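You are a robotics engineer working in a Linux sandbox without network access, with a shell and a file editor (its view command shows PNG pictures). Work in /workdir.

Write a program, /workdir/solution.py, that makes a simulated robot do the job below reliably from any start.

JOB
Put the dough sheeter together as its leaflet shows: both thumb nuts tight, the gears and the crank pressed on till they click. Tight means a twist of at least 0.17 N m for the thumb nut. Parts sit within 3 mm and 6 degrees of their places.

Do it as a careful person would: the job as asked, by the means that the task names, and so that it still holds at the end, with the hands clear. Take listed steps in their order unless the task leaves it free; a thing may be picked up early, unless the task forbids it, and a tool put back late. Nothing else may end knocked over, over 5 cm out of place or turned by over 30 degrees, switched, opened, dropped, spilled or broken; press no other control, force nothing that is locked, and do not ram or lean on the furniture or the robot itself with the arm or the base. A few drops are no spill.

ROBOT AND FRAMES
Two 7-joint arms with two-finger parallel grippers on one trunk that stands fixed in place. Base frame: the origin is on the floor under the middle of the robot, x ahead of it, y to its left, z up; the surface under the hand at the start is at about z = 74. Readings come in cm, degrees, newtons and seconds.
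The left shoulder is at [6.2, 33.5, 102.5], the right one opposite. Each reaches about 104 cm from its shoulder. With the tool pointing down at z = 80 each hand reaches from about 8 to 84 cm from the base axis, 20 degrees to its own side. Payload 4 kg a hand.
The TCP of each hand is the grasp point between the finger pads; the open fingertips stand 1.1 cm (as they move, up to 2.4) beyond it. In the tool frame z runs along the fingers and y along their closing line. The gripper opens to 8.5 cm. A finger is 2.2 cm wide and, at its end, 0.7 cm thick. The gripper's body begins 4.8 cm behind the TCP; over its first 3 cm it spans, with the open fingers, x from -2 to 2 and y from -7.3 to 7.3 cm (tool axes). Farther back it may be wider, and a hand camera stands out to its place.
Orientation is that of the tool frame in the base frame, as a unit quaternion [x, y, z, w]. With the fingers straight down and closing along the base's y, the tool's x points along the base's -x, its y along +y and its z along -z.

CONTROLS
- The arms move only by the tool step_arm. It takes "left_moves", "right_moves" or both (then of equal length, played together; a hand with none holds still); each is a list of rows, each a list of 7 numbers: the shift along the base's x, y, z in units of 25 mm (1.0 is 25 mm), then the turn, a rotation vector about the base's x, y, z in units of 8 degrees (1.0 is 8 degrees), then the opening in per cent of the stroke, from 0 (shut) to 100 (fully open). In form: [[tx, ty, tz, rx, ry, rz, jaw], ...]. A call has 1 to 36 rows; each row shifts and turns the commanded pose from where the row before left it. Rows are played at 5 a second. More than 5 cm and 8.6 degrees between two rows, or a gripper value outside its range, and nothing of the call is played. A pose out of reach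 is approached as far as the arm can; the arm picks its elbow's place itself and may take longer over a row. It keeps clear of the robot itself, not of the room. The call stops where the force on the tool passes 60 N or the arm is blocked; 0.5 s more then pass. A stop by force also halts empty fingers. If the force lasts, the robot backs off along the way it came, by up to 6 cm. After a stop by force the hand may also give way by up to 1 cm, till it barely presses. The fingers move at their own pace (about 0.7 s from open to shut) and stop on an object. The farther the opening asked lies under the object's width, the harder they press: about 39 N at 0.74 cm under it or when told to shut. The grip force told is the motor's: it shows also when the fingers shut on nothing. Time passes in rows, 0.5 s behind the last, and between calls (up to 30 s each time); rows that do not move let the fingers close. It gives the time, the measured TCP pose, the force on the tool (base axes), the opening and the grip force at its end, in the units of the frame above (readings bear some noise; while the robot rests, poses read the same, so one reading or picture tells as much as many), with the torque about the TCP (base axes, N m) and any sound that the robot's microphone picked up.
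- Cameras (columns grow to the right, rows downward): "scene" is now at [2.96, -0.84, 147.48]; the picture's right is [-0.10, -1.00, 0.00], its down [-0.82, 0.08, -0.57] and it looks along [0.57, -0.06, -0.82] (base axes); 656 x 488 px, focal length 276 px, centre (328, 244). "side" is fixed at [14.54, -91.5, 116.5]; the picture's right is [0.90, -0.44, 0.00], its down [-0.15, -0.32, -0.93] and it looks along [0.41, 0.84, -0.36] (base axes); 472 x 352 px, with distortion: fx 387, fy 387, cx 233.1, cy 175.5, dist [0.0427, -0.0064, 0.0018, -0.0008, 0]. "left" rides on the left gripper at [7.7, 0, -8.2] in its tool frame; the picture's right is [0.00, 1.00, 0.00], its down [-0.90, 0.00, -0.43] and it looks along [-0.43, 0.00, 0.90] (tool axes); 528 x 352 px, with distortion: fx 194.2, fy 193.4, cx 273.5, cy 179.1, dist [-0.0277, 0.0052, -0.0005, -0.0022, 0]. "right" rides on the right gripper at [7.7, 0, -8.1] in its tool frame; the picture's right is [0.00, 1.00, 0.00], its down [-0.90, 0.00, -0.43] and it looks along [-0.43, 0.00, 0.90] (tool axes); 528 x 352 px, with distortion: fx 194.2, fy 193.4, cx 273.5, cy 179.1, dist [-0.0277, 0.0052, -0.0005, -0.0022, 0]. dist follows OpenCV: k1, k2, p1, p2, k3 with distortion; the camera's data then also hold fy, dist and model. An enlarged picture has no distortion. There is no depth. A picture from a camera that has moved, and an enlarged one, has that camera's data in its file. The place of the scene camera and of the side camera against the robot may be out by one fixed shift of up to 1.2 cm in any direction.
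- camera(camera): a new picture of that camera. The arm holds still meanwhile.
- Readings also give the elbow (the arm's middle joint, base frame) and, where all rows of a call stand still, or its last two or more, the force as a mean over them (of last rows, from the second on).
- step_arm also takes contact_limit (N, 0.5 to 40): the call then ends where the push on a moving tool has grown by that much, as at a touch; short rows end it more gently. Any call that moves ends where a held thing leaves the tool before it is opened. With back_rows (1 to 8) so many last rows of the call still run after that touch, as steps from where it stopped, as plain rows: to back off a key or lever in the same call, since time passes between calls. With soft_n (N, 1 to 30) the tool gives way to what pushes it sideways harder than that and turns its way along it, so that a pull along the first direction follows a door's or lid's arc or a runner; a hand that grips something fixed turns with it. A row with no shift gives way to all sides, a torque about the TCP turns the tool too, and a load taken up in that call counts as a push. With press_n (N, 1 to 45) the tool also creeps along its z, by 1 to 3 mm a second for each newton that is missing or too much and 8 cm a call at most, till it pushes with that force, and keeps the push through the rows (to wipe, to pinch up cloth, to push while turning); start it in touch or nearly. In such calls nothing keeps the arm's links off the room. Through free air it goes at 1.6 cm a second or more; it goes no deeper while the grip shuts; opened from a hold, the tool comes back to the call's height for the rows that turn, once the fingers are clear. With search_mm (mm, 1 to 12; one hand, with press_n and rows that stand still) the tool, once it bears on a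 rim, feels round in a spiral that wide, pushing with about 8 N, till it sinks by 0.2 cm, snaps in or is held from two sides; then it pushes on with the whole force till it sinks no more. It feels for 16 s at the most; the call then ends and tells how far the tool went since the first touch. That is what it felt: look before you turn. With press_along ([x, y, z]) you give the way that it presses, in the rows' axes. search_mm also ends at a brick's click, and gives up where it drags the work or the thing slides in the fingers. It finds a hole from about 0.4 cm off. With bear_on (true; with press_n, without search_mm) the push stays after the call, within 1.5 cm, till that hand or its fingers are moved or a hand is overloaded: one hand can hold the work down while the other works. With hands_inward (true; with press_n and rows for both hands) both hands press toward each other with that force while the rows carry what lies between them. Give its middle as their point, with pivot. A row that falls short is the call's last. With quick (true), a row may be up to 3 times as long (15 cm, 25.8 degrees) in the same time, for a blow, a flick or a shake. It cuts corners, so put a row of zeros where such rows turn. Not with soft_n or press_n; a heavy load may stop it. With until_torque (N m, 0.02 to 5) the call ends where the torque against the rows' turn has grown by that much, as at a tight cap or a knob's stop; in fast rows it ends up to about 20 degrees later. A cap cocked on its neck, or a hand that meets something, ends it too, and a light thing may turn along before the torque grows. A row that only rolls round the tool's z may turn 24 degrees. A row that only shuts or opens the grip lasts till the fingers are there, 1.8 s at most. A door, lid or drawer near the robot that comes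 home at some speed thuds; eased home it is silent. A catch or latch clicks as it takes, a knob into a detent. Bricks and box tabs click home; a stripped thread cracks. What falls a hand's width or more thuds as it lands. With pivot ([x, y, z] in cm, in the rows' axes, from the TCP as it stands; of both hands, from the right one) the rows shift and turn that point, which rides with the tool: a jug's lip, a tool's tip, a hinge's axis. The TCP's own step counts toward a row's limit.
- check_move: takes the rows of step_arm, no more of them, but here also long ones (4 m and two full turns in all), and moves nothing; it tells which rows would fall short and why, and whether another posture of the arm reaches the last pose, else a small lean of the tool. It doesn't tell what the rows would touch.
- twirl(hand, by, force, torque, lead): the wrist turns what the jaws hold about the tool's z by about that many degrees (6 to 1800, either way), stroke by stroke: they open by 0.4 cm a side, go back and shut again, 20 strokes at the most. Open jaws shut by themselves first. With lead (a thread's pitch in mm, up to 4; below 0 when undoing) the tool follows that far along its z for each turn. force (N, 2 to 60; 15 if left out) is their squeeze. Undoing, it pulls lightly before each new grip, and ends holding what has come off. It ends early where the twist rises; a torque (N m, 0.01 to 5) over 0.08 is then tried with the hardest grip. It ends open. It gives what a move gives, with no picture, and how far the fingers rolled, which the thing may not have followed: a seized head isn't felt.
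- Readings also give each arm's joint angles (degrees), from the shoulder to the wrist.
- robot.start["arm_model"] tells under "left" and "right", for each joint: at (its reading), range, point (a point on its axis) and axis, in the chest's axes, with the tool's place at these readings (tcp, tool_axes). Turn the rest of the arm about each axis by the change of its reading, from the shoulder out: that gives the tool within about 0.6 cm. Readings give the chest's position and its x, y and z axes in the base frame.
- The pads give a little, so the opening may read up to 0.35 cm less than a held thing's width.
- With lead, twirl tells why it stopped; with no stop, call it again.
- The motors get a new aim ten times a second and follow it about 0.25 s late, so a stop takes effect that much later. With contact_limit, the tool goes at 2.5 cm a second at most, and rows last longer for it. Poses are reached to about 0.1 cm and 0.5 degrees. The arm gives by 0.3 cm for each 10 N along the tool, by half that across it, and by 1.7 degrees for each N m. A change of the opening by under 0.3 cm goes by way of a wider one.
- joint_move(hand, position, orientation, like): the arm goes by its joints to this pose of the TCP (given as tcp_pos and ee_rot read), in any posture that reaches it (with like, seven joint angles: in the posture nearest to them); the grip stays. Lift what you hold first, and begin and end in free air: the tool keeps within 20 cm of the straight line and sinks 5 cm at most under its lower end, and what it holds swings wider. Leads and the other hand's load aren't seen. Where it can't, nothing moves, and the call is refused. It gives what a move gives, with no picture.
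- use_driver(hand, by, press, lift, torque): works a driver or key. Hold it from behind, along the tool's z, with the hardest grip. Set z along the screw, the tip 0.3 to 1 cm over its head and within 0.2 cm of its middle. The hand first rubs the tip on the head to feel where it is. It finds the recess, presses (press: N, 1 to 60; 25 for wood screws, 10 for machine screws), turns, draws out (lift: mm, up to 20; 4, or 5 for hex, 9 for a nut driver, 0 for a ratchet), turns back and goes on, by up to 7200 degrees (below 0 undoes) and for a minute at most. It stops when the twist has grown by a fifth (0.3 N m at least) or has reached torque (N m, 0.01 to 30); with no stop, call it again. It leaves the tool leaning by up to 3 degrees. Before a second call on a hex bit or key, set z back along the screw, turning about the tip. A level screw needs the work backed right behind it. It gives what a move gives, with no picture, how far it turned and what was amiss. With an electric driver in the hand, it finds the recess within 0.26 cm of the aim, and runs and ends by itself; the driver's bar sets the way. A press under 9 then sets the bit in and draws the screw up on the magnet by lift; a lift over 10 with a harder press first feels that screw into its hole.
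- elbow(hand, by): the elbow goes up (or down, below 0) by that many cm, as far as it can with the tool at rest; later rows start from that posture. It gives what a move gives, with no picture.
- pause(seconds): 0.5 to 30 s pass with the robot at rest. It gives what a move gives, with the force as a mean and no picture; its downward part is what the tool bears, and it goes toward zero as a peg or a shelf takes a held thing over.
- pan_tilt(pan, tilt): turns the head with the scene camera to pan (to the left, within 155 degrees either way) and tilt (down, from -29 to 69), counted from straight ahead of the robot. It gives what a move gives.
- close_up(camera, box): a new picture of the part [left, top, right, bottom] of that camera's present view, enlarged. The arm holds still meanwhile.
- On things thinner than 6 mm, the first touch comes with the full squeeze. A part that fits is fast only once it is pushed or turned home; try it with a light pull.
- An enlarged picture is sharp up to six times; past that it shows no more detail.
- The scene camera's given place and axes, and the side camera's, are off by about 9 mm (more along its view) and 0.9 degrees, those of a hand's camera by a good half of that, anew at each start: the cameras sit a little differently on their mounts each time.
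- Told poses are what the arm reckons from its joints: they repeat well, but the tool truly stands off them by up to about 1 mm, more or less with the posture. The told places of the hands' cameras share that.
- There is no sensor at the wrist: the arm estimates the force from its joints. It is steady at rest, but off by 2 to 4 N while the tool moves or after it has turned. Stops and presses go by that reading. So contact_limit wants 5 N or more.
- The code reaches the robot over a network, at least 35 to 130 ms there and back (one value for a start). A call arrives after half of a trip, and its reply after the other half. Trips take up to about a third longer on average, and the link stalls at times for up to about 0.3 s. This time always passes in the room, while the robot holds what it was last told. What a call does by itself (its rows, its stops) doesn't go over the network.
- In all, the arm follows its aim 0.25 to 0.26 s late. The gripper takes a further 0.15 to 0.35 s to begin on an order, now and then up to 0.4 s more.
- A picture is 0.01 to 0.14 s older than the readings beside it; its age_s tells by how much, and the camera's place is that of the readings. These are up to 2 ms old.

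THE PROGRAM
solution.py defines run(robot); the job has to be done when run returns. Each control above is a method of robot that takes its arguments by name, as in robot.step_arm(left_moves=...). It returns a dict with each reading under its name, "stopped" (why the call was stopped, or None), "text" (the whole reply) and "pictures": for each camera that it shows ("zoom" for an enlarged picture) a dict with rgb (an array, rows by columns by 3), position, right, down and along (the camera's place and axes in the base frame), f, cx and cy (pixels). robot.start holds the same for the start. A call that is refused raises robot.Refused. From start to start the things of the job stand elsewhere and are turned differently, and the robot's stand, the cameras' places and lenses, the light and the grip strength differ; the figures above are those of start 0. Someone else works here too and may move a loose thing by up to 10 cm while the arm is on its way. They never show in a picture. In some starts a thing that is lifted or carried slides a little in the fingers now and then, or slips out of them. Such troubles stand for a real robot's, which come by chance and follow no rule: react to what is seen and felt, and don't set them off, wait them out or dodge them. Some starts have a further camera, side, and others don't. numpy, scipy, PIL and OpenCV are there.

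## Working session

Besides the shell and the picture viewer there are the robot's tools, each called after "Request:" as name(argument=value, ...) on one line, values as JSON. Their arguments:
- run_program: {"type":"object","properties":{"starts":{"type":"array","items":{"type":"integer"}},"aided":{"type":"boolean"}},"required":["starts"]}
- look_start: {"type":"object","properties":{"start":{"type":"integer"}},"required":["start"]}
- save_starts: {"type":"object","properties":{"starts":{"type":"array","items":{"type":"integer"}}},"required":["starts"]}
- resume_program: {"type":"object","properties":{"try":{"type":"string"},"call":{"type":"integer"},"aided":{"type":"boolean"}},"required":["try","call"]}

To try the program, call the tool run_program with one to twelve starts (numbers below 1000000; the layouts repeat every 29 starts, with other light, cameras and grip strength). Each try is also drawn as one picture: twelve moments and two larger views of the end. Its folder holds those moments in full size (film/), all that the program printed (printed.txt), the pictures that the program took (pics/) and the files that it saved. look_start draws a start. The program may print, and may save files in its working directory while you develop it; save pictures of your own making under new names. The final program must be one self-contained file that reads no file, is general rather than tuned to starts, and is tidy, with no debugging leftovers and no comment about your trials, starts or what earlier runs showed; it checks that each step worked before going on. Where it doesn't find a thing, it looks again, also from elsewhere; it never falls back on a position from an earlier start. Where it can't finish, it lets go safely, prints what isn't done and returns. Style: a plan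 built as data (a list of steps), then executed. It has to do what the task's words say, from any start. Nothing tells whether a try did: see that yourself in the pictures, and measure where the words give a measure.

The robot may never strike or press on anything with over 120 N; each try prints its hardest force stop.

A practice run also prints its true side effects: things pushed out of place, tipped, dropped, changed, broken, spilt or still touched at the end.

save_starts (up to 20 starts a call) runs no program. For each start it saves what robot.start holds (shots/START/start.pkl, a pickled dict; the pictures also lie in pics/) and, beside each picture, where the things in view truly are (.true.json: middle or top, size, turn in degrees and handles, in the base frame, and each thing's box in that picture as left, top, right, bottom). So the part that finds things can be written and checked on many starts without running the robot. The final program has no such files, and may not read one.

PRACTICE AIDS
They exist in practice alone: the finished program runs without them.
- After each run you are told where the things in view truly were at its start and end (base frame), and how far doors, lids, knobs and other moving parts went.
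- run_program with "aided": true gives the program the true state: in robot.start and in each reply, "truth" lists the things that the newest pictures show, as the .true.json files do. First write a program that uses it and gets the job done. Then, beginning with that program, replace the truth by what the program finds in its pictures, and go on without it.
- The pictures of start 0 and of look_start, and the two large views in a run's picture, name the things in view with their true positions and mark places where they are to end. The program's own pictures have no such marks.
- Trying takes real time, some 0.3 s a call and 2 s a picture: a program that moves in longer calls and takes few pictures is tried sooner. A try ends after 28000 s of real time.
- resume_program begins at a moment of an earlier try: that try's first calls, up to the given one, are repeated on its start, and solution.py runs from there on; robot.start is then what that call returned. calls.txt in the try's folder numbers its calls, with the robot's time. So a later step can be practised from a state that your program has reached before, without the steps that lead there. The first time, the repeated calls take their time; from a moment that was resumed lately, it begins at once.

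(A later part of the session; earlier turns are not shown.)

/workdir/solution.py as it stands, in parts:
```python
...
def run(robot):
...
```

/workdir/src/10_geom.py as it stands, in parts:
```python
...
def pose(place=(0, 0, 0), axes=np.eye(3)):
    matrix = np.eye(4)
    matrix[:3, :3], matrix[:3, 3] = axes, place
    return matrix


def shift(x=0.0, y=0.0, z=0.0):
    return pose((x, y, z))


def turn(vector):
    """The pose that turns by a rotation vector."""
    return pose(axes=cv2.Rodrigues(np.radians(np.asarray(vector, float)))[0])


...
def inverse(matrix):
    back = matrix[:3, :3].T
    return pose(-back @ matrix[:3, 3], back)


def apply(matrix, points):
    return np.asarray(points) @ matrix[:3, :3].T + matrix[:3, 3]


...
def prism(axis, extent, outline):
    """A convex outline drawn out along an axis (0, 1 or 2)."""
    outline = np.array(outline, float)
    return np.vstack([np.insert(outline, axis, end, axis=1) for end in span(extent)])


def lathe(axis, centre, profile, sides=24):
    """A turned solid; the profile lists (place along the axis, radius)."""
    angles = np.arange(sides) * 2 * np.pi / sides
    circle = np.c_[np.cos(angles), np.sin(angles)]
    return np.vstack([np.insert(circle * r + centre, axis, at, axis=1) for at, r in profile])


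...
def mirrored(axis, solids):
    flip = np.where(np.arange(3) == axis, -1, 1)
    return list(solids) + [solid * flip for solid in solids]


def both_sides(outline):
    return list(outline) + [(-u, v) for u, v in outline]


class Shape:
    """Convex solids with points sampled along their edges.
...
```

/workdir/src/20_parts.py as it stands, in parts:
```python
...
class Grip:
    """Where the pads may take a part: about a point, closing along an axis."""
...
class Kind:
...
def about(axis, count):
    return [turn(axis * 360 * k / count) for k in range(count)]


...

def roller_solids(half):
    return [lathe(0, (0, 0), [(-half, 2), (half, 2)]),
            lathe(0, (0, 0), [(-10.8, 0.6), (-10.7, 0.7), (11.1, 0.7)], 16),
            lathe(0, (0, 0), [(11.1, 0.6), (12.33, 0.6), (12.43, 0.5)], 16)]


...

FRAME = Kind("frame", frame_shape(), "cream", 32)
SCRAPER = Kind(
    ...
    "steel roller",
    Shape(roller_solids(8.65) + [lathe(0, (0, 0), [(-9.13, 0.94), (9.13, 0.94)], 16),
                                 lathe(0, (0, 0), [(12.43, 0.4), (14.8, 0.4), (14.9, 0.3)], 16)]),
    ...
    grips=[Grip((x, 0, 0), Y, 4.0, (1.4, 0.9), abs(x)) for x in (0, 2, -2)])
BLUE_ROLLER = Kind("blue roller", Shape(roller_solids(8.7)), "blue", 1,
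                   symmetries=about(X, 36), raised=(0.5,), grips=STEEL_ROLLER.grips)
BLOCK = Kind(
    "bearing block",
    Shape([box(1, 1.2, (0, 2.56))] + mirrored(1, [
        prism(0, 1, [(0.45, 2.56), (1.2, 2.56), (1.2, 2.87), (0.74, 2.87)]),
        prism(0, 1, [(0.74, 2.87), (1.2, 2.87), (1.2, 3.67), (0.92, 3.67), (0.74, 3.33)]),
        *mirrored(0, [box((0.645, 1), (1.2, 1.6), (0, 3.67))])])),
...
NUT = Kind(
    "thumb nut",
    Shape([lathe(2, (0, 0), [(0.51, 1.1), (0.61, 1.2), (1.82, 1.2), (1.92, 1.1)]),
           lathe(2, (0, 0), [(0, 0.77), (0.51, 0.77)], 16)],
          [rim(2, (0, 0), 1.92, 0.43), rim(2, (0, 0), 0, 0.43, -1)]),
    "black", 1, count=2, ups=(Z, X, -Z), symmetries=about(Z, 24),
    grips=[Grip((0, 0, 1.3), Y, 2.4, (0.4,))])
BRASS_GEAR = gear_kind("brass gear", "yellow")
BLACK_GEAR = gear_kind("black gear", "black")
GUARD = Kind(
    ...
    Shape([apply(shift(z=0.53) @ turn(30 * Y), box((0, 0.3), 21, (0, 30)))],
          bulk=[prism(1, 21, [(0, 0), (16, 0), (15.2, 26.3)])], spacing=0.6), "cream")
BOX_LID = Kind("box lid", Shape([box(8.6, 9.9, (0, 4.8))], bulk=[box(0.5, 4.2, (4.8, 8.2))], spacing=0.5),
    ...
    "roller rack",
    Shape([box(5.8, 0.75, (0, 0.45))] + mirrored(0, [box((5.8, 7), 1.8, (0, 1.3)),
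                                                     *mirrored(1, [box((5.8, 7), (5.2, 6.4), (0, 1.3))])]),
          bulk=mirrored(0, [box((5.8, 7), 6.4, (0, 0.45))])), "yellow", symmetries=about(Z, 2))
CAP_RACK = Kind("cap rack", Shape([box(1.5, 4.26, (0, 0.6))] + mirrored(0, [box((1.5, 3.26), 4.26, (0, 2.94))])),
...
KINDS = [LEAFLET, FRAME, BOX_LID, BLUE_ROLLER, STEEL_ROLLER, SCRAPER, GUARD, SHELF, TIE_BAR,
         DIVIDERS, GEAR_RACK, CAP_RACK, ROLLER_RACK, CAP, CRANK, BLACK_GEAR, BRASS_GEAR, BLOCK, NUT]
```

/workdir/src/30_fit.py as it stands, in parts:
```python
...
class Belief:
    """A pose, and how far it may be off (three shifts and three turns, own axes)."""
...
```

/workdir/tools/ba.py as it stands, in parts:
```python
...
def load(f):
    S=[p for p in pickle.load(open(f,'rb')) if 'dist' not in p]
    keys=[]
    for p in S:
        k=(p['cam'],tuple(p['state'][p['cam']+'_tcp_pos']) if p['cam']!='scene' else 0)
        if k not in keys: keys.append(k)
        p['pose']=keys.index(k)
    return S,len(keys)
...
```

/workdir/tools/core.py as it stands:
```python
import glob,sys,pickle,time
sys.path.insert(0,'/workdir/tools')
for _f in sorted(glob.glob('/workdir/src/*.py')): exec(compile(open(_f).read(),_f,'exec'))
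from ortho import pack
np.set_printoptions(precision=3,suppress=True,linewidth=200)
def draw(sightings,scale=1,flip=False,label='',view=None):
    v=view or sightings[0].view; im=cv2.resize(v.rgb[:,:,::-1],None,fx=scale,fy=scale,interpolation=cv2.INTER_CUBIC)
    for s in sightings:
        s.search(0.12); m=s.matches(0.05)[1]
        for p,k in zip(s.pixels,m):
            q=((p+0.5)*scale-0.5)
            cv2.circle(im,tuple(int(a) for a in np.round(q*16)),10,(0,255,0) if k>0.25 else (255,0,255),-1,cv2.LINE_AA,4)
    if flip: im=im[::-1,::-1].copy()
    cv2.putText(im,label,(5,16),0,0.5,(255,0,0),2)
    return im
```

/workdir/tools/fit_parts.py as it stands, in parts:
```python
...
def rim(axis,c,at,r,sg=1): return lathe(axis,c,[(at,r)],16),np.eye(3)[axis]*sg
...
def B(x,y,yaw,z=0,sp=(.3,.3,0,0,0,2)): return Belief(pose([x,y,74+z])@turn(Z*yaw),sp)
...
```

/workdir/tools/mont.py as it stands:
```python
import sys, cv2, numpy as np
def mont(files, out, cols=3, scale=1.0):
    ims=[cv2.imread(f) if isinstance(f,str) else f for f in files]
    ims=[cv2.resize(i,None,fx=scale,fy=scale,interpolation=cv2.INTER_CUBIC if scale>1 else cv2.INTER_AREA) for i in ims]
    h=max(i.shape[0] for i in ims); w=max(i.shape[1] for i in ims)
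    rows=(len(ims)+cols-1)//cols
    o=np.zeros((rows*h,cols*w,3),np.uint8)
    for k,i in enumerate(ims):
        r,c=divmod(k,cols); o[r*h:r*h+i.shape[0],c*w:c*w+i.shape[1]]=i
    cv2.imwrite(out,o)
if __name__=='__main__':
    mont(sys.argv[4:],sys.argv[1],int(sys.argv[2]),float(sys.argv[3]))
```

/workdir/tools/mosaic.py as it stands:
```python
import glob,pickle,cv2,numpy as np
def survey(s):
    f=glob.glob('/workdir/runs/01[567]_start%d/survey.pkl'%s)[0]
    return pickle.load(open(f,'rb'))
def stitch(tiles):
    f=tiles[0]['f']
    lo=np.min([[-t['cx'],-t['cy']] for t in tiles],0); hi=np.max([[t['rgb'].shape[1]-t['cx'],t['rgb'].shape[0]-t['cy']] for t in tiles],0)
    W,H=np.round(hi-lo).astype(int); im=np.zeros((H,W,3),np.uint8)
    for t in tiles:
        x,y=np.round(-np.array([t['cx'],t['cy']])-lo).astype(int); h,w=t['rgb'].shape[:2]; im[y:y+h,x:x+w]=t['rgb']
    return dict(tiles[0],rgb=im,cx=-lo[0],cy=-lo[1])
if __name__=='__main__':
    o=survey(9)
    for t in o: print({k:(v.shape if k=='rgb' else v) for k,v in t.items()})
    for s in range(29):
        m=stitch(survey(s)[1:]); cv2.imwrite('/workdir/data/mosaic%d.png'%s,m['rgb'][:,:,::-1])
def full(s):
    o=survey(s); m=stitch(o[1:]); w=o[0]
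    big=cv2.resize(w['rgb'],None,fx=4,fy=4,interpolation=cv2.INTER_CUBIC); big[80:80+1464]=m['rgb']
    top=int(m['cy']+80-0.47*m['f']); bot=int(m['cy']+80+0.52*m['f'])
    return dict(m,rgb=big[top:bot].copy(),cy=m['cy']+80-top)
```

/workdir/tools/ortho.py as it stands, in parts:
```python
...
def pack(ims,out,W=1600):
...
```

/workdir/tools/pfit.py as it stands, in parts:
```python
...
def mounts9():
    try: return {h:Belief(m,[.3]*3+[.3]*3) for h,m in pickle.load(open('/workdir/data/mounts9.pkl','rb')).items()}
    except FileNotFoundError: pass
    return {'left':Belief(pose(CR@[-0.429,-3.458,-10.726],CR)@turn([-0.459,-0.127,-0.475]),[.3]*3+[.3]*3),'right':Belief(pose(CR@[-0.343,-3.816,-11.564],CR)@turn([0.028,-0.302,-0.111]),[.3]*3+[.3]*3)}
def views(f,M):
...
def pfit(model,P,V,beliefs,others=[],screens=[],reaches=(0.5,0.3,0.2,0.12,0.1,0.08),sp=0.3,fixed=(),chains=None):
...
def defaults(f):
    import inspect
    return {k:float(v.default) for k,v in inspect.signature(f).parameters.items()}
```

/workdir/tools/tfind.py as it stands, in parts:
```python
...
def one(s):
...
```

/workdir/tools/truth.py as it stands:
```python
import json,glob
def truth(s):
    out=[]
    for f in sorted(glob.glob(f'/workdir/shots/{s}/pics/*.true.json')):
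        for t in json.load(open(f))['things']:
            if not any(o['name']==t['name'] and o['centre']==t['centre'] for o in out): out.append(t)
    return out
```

View /workdir/view/a.png

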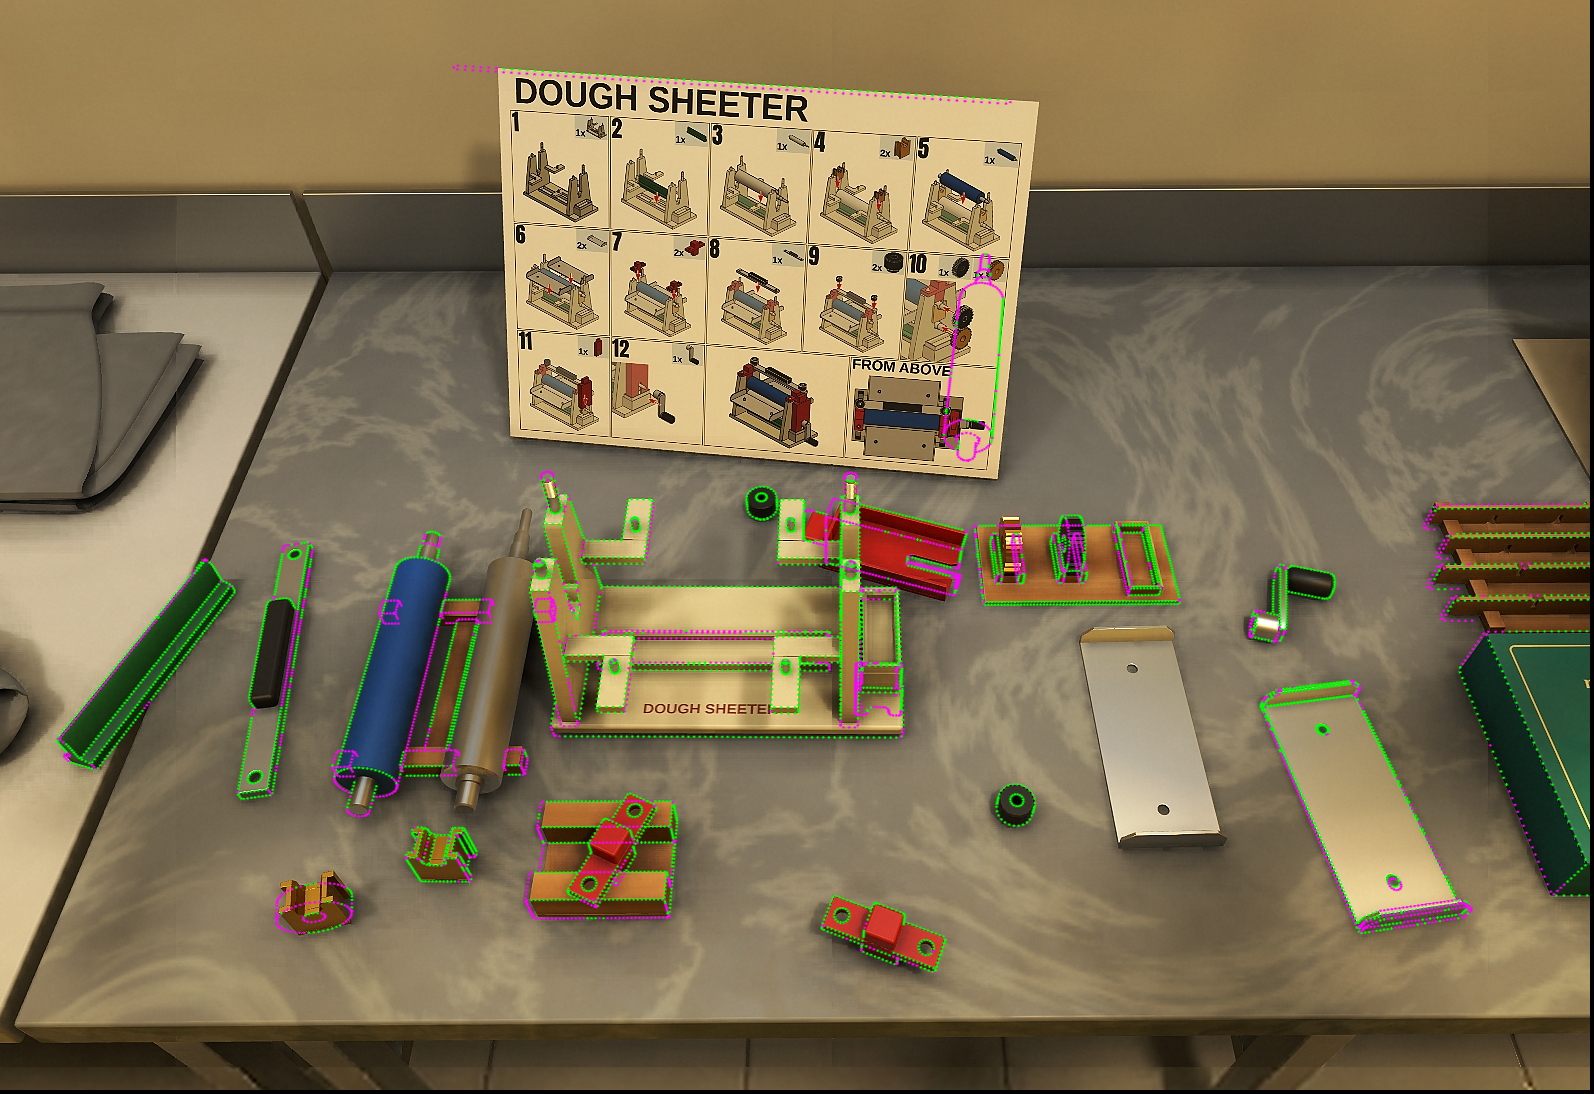

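```bash
cd /workdir && python3 - <<'EOF'
import cv2,sys,pickle
sys.path.insert(0,'tools')
from ortho import pack
sh=pickle.load(open('runs/006_start9/shots.pkl','rb'))
ims=[]
for k in (88,92,13):
    ims.append(sh[k]['rgb'][::-1,::-1,::-1].copy())
sh=pickle.load(open('runs/012_start9/shots.pkl','rb'))
print([(i,p['cam'],p['tag'],round(p['f'])) for i,p in enumerate(sh)])
for k in (1,2,5): ims.append(sh[k]['rgb'][:,:,::-1].copy())
pack(ims,'a')
EOF
```

```text
[(0, 'right', '', 573), (1, 'right', '', 573), (2, 'right', '', 573), (3, 'right', '', 573), (4, 'right', '', 573), (5, 'right', '', 573), (6, 'right', 'held', 194), (7, 'right', '', 378), (8, 'right', 'hover', 194), (9, 'right', 'seat', 194), (10, 'right', 'held', 194), (11, 'right', '', 378), (12, 'right', '', 378), (13, 'right', '', 378), (14, 'scene', '', 1277), (15, 'scene', '', 1277)]
```

View /workdir/view/a.png

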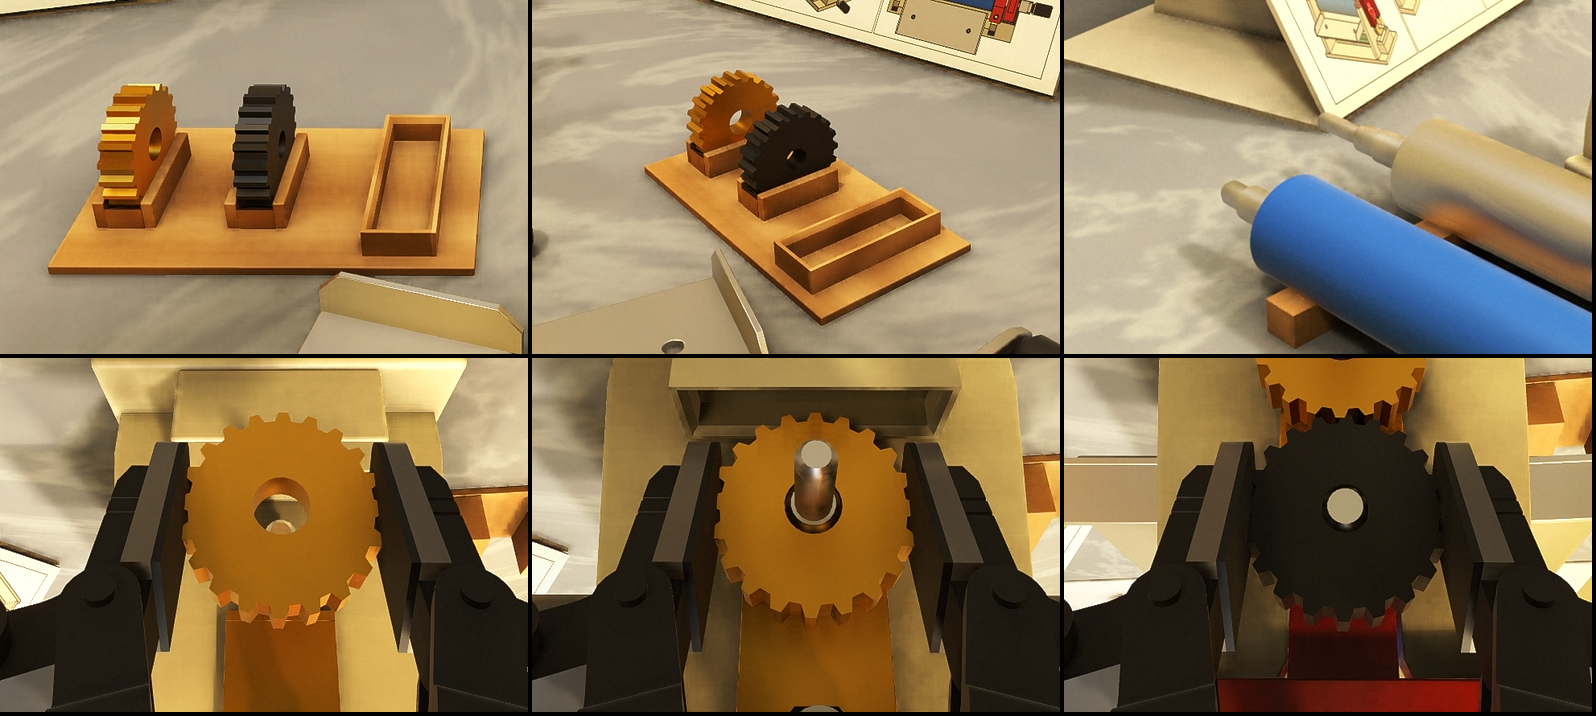

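```bash
cd /workdir && cat > tools/fit_gear.py <<'EOF'
from fit_parts import *
def gear(r=2.0,t=.59,br=.63,R=2.22,w0=.19,w1=.1):
    tooth=prism(0,t,both_sides([(w0,r-.02),(w1,R)]))
    return dict(solids=[lathe(0,(0,0),[(-t,r),(t,r)],40)]+[apply(a,tooth) for a in about(X,20)],rims=[rim(0,(0,0),s*t,br,s) for s in (1,-1)],spacing=.2)
def rrack(x0=5.8,x1=7,h=1.2,cy=.75,ch=.45,y0=1.8,y1=5.2,y2=6.4):
    return dict(solids=[box(x0,cy,(0,ch))]+mirrored(0,[box((x0,x1),y0,(0,h)),*mirrored(1,[box((x0,x1),(y1,y2),(0,h))])]))
M=mounts9(); V,C=views('/workdir/runs/006_start9/shots.pkl',M)
for c in C: c.spread[3:]=0
ims=[]
W=[V[k] for k in range(84,108)]
P,S=pfit(gear,defaults(gear),W,[B(56.6,-22.44,90,2.5,(.3,.3,.2,5,2,2)),B(56.6,-17.6,90,2.5,(.3,.3,.2,5,2,2))],list({v.carrier for v in W}),[(GEAR_RACK.shape,pose([56.45,-22.44,74]),.05)],reaches=(.2,.15,.1,.08,.06),sp=.1)
ims.append(draw([s for s in S if s.view is V[92]],1,True,'',V[92]))
W=[V[k] for k in range(30)]
P,S=pfit(rrack,defaults(rrack),W,[B(45.5,24,0)],[],[(BLUE_ROLLER.shape,pose([45.5,27.52,76.5]),.1),(STEEL_ROLLER.shape,pose([45.53,20.52,76.5]),.1),(FRAME.shape,pose([44.18,4,74])@turn(Z*-99.2),.3)],reaches=(.5,.4,.3,.2,.1),sp=.5)
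ims+=[draw([s for s in S if s.view is V[k]],1,True,'',V[k]) for k in (13,12)]
V,C=views('/workdir/runs/012_start9/shots.pkl',M)
for k in (1,5):
    G=turn(Y*30)@shift(.45,0,1.1+np.sqrt(5.75**2-(2.1-.57)**2)-4.4-.8)@turn(Z*180)@pose(axes=np.diag([-1.,1,-1]))
    b=Belief(V[k].carrier.pose@inverse(G),(.1,.1,.1,5,2,1))
    P,S=pfit(gear,defaults(gear),[V[k]],[b],[],[],reaches=(.25,.2,.15,.1,.08,.06),sp=.1,fixed=('R','t'))
    ims.append(draw(S,1))
pack(ims,'a')
EOF
cd tools && python3 fit_gear.py
```

```text
gear r=2.019, t=0.600, br=0.640, R=2.230, w0=0.198, w1=0.105
  pose [ 56.585 -22.372  76.527] [90.074  0.013  1.184]
  pose [ 56.586 -17.574  76.525] [90.101  0.013  1.026]
  share 0.4949805094098575
rrack x0=5.504, x1=6.987, h=1.397, cy=0.777, ch=0.563, y0=1.434, y1=4.689?, y2=6.189
  pose [45.535 24.028 74.   ] [0.051 0.    0.   ]
  share 0.6046725011184834
gear r=2.001, br=0.634, w0=0.199, w1=0.106
  pose [ 41.564 -12.357  81.296] [-99.357   0.027  -2.047]
  share 0.627785719386841
gear r=1.998, br=0.439, w0=0.197, w1=0.108
  pose [42.274 -7.509 85.568] [-99.158  -0.227  -1.625]
  share 0.566171134475639
```

View /workdir/view/a.png

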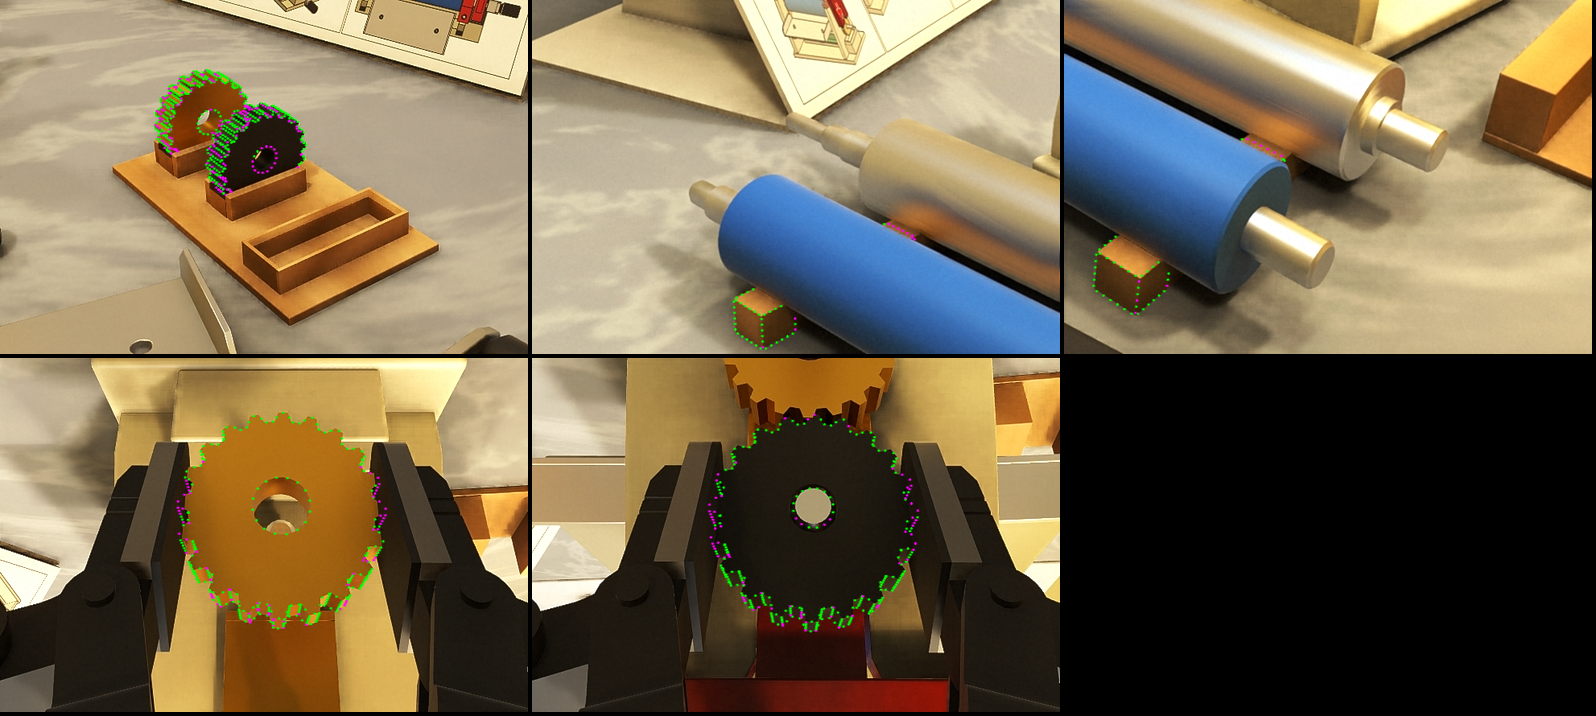

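```bash
cd /workdir && python3 - <<'EOF'
p='/workdir/src/20_parts.py'; s=open(p).read()
a=s.index('def roller_solids'); b=s.index('FRAME = Kind')
s=s[:a]+'''def roller_solids(half, seat):
    return [lathe(0, (0, 0), [(-half, 1.9), (0.1 - half, 2), (half - 0.1, 2), (half, 1.9)]),
            lathe(0, (0, 0), [(-10.8, 0.6), (-10.7, 0.7), (11.1, 0.7)], 16),
            lathe(0, (0, 0), [(11.1, seat), (12.33, seat), (12.43, seat - 0.1)], 16)]


def gear_kind(name, colour, bore):
    tooth = prism(0, 0.6, both_sides([(0.2, 1.98), (0.105, 2.22)]))
    shape = Shape([lathe(0, (0, 0), [(-0.6, 2), (0.6, 2)], 40)] + [apply(a, tooth) for a in about(X, 20)],
                  [rim(0, (0, 0), 0.6 * way, bore, way) for way in (1, -1)])
    return Kind(name, shape, colour, ups=(Z, X), raised=(0.3,),
                symmetries=[a @ b for a in about(X, 20) for b in about(Z, 2)],
                grips=[Grip((x, 0, 0), Y, 4.44, (0.8, 0.5), cost)
                       for x, cost in ((0.45, 0), (0.7, 1), (0, 0.3))])


'''+s[b:]
s=s.replace('roller_solids(8.65)','roller_solids(8.7, 0.6)').replace('roller_solids(8.7))','roller_solids(8.7, 0.5))')
s=s.replace('"brass gear", "yellow")','"brass gear", "yellow", 0.635)').replace('"black gear", "black")','"black gear", "black", 0.535)')
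s=s.replace('bulk=[prism(1, 21, [(0, 0), (16, 0), (15.2, 26.3)])]','bulk=[prism(1, 20, [(0.5, 0), (16, 0), (15, 25.5)])]')
s=s.replace('''    Shape([box(5.8, 0.75, (0, 0.45))] + mirrored(0, [box((5.8, 7), 1.8, (0, 1.3)),
                                                     *mirrored(1, [box((5.8, 7), (5.2, 6.4), (0, 1.3))])]),
          bulk=mirrored(0, [box((5.8, 7), 6.4, (0, 0.45))])), "yellow", symmetries=about(Z, 2))''','''    Shape([box(5.5, 0.78, (0, 0.5))] + mirrored(0, [
        box((5.5, 7), 6.2, (0, 0.45)), box((5.5, 7), 1.8, (0.45, 1.4)),
        *mirrored(1, [box((5.5, 7), (5.2, 6.2), (0.45, 1.4))])])), "yellow", symmetries=about(Z, 2))''')
s=s.replace("BLACK_GEAR, BRASS_GEAR, BLOCK, NUT]","BLACK_GEAR, BRASS_GEAR, BLOCK, NUT]")
open(p,'w').write(s)
EOF
cat > /tmp/p.py <<'EOF'
import sys; sys.path.insert(0,'/workdir/tools')
import tfind,cProfile,pstats
cProfile.run('tfind.one(28)','/tmp/prof'); pstats.Stats('/tmp/prof').sort_stats('cumtime').print_stats(22)
EOF
python3 /tmp/p.py | cut -c1-900 | grep -v '^$'
```

```text
28 leaflet 0.32  2s | frame 0.59 e2.2 7s | box lid 0.39  1s | blue roller 0.51 e2.6 1s | steel roller 0.22 e34.3 7s | scraper 0.62 e2.8 1s | gear guard 0.52 e2.5 5s | feed shelf 0.56 e1.9 12s | feed shelf 0.85 e2.1 13s | tie bar 0.51 e2.8 6s | divider rack 0.44  2s | gear rack 0.47  3s | cap rack 0.41  2s | roller rack 0.25  1s | bearing cap 0.64 e2.1 4s | bearing cap 0.63 e2.2 3s | crank 0.59  18s | black gear 0.14 e23.4 5s | brass gear 0.16 e46.1 2s | bearing block 0.57 e2.5 6s | bearing block 0.23 e31.6 6s | thumb nut 0.80 e2.2 5s | thumb nut 0.41 e23.0 5s
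Wed Dec 23 03:21:08 2026    /tmp/prof
         18129441 function calls (18129413 primitive calls) in 118.023 seconds
   Ordered by: cumulative time
   List reduced from 386 to 22 due to restriction <22>
   ncalls  tottime  percall  cumtime  percall filename:lineno(function)
        1    0.000    0.000  118.023  118.023 {built-in method builtins.exec}
        1    0.001    0.001  118.023  118.023 <string>:1(<module>)
        1    0.002    0.002  118.022  118.022 /workdir/tools/tfind.py:9(one)
       23    0.062    0.003  116.914    5.083 /workdir/src/40_find.py:130(find)
       23   16.097    0.700  107.035    4.654 /workdir/src/40_find.py:92(guesses)
   192438    0.475    0.000   36.664    0.000 /workdir/src/30_fit.py:33(pixels)
    40837    1.227    0.000   28.302    0.001 /workdir/src/10_geom.py:194(edges_seen)
    67299   15.102    0.000   25.250    0.000 /workdir/src/10_geom.py:176(hides)
   414832   17.423    0.000   17.516    0.000 /workdir/src/10_geom.py:42(apply)
   206333   17.507    0.000   17.507    0.000 /workdir/src/30_fit.py:30(project)
   112179    9.736    0.000   16.376    0.000 /workdir/src/40_find.py:36(lookup)
  1031717   10.050    0.000   10.050    0.000 {method 'reduce' of 'numpy.ufunc' objects}
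      321    0.377    0.001    7.932    0.025 /workdir/src/30_fit.py:131(fit)
      986    0.505    0.001    4.585    0.005 /workdir/src/30_fit.py:93(search)
   224366    0.194    0.000    4.354    0.000 {method 'clip' of 'numpy.ndarray' objects}
   113110    0.171    0.000    4.044    0.000 {method 'mean' of 'numpy.ndarray' objects}
   122511    2.309    0.000    3.935    0.000 /workdir/src/10_geom.py:196(<genexpr>)
   276475    1.617    0.000    3.506    0.000 /workdir/src/10_geom.py:37(inverse)
```

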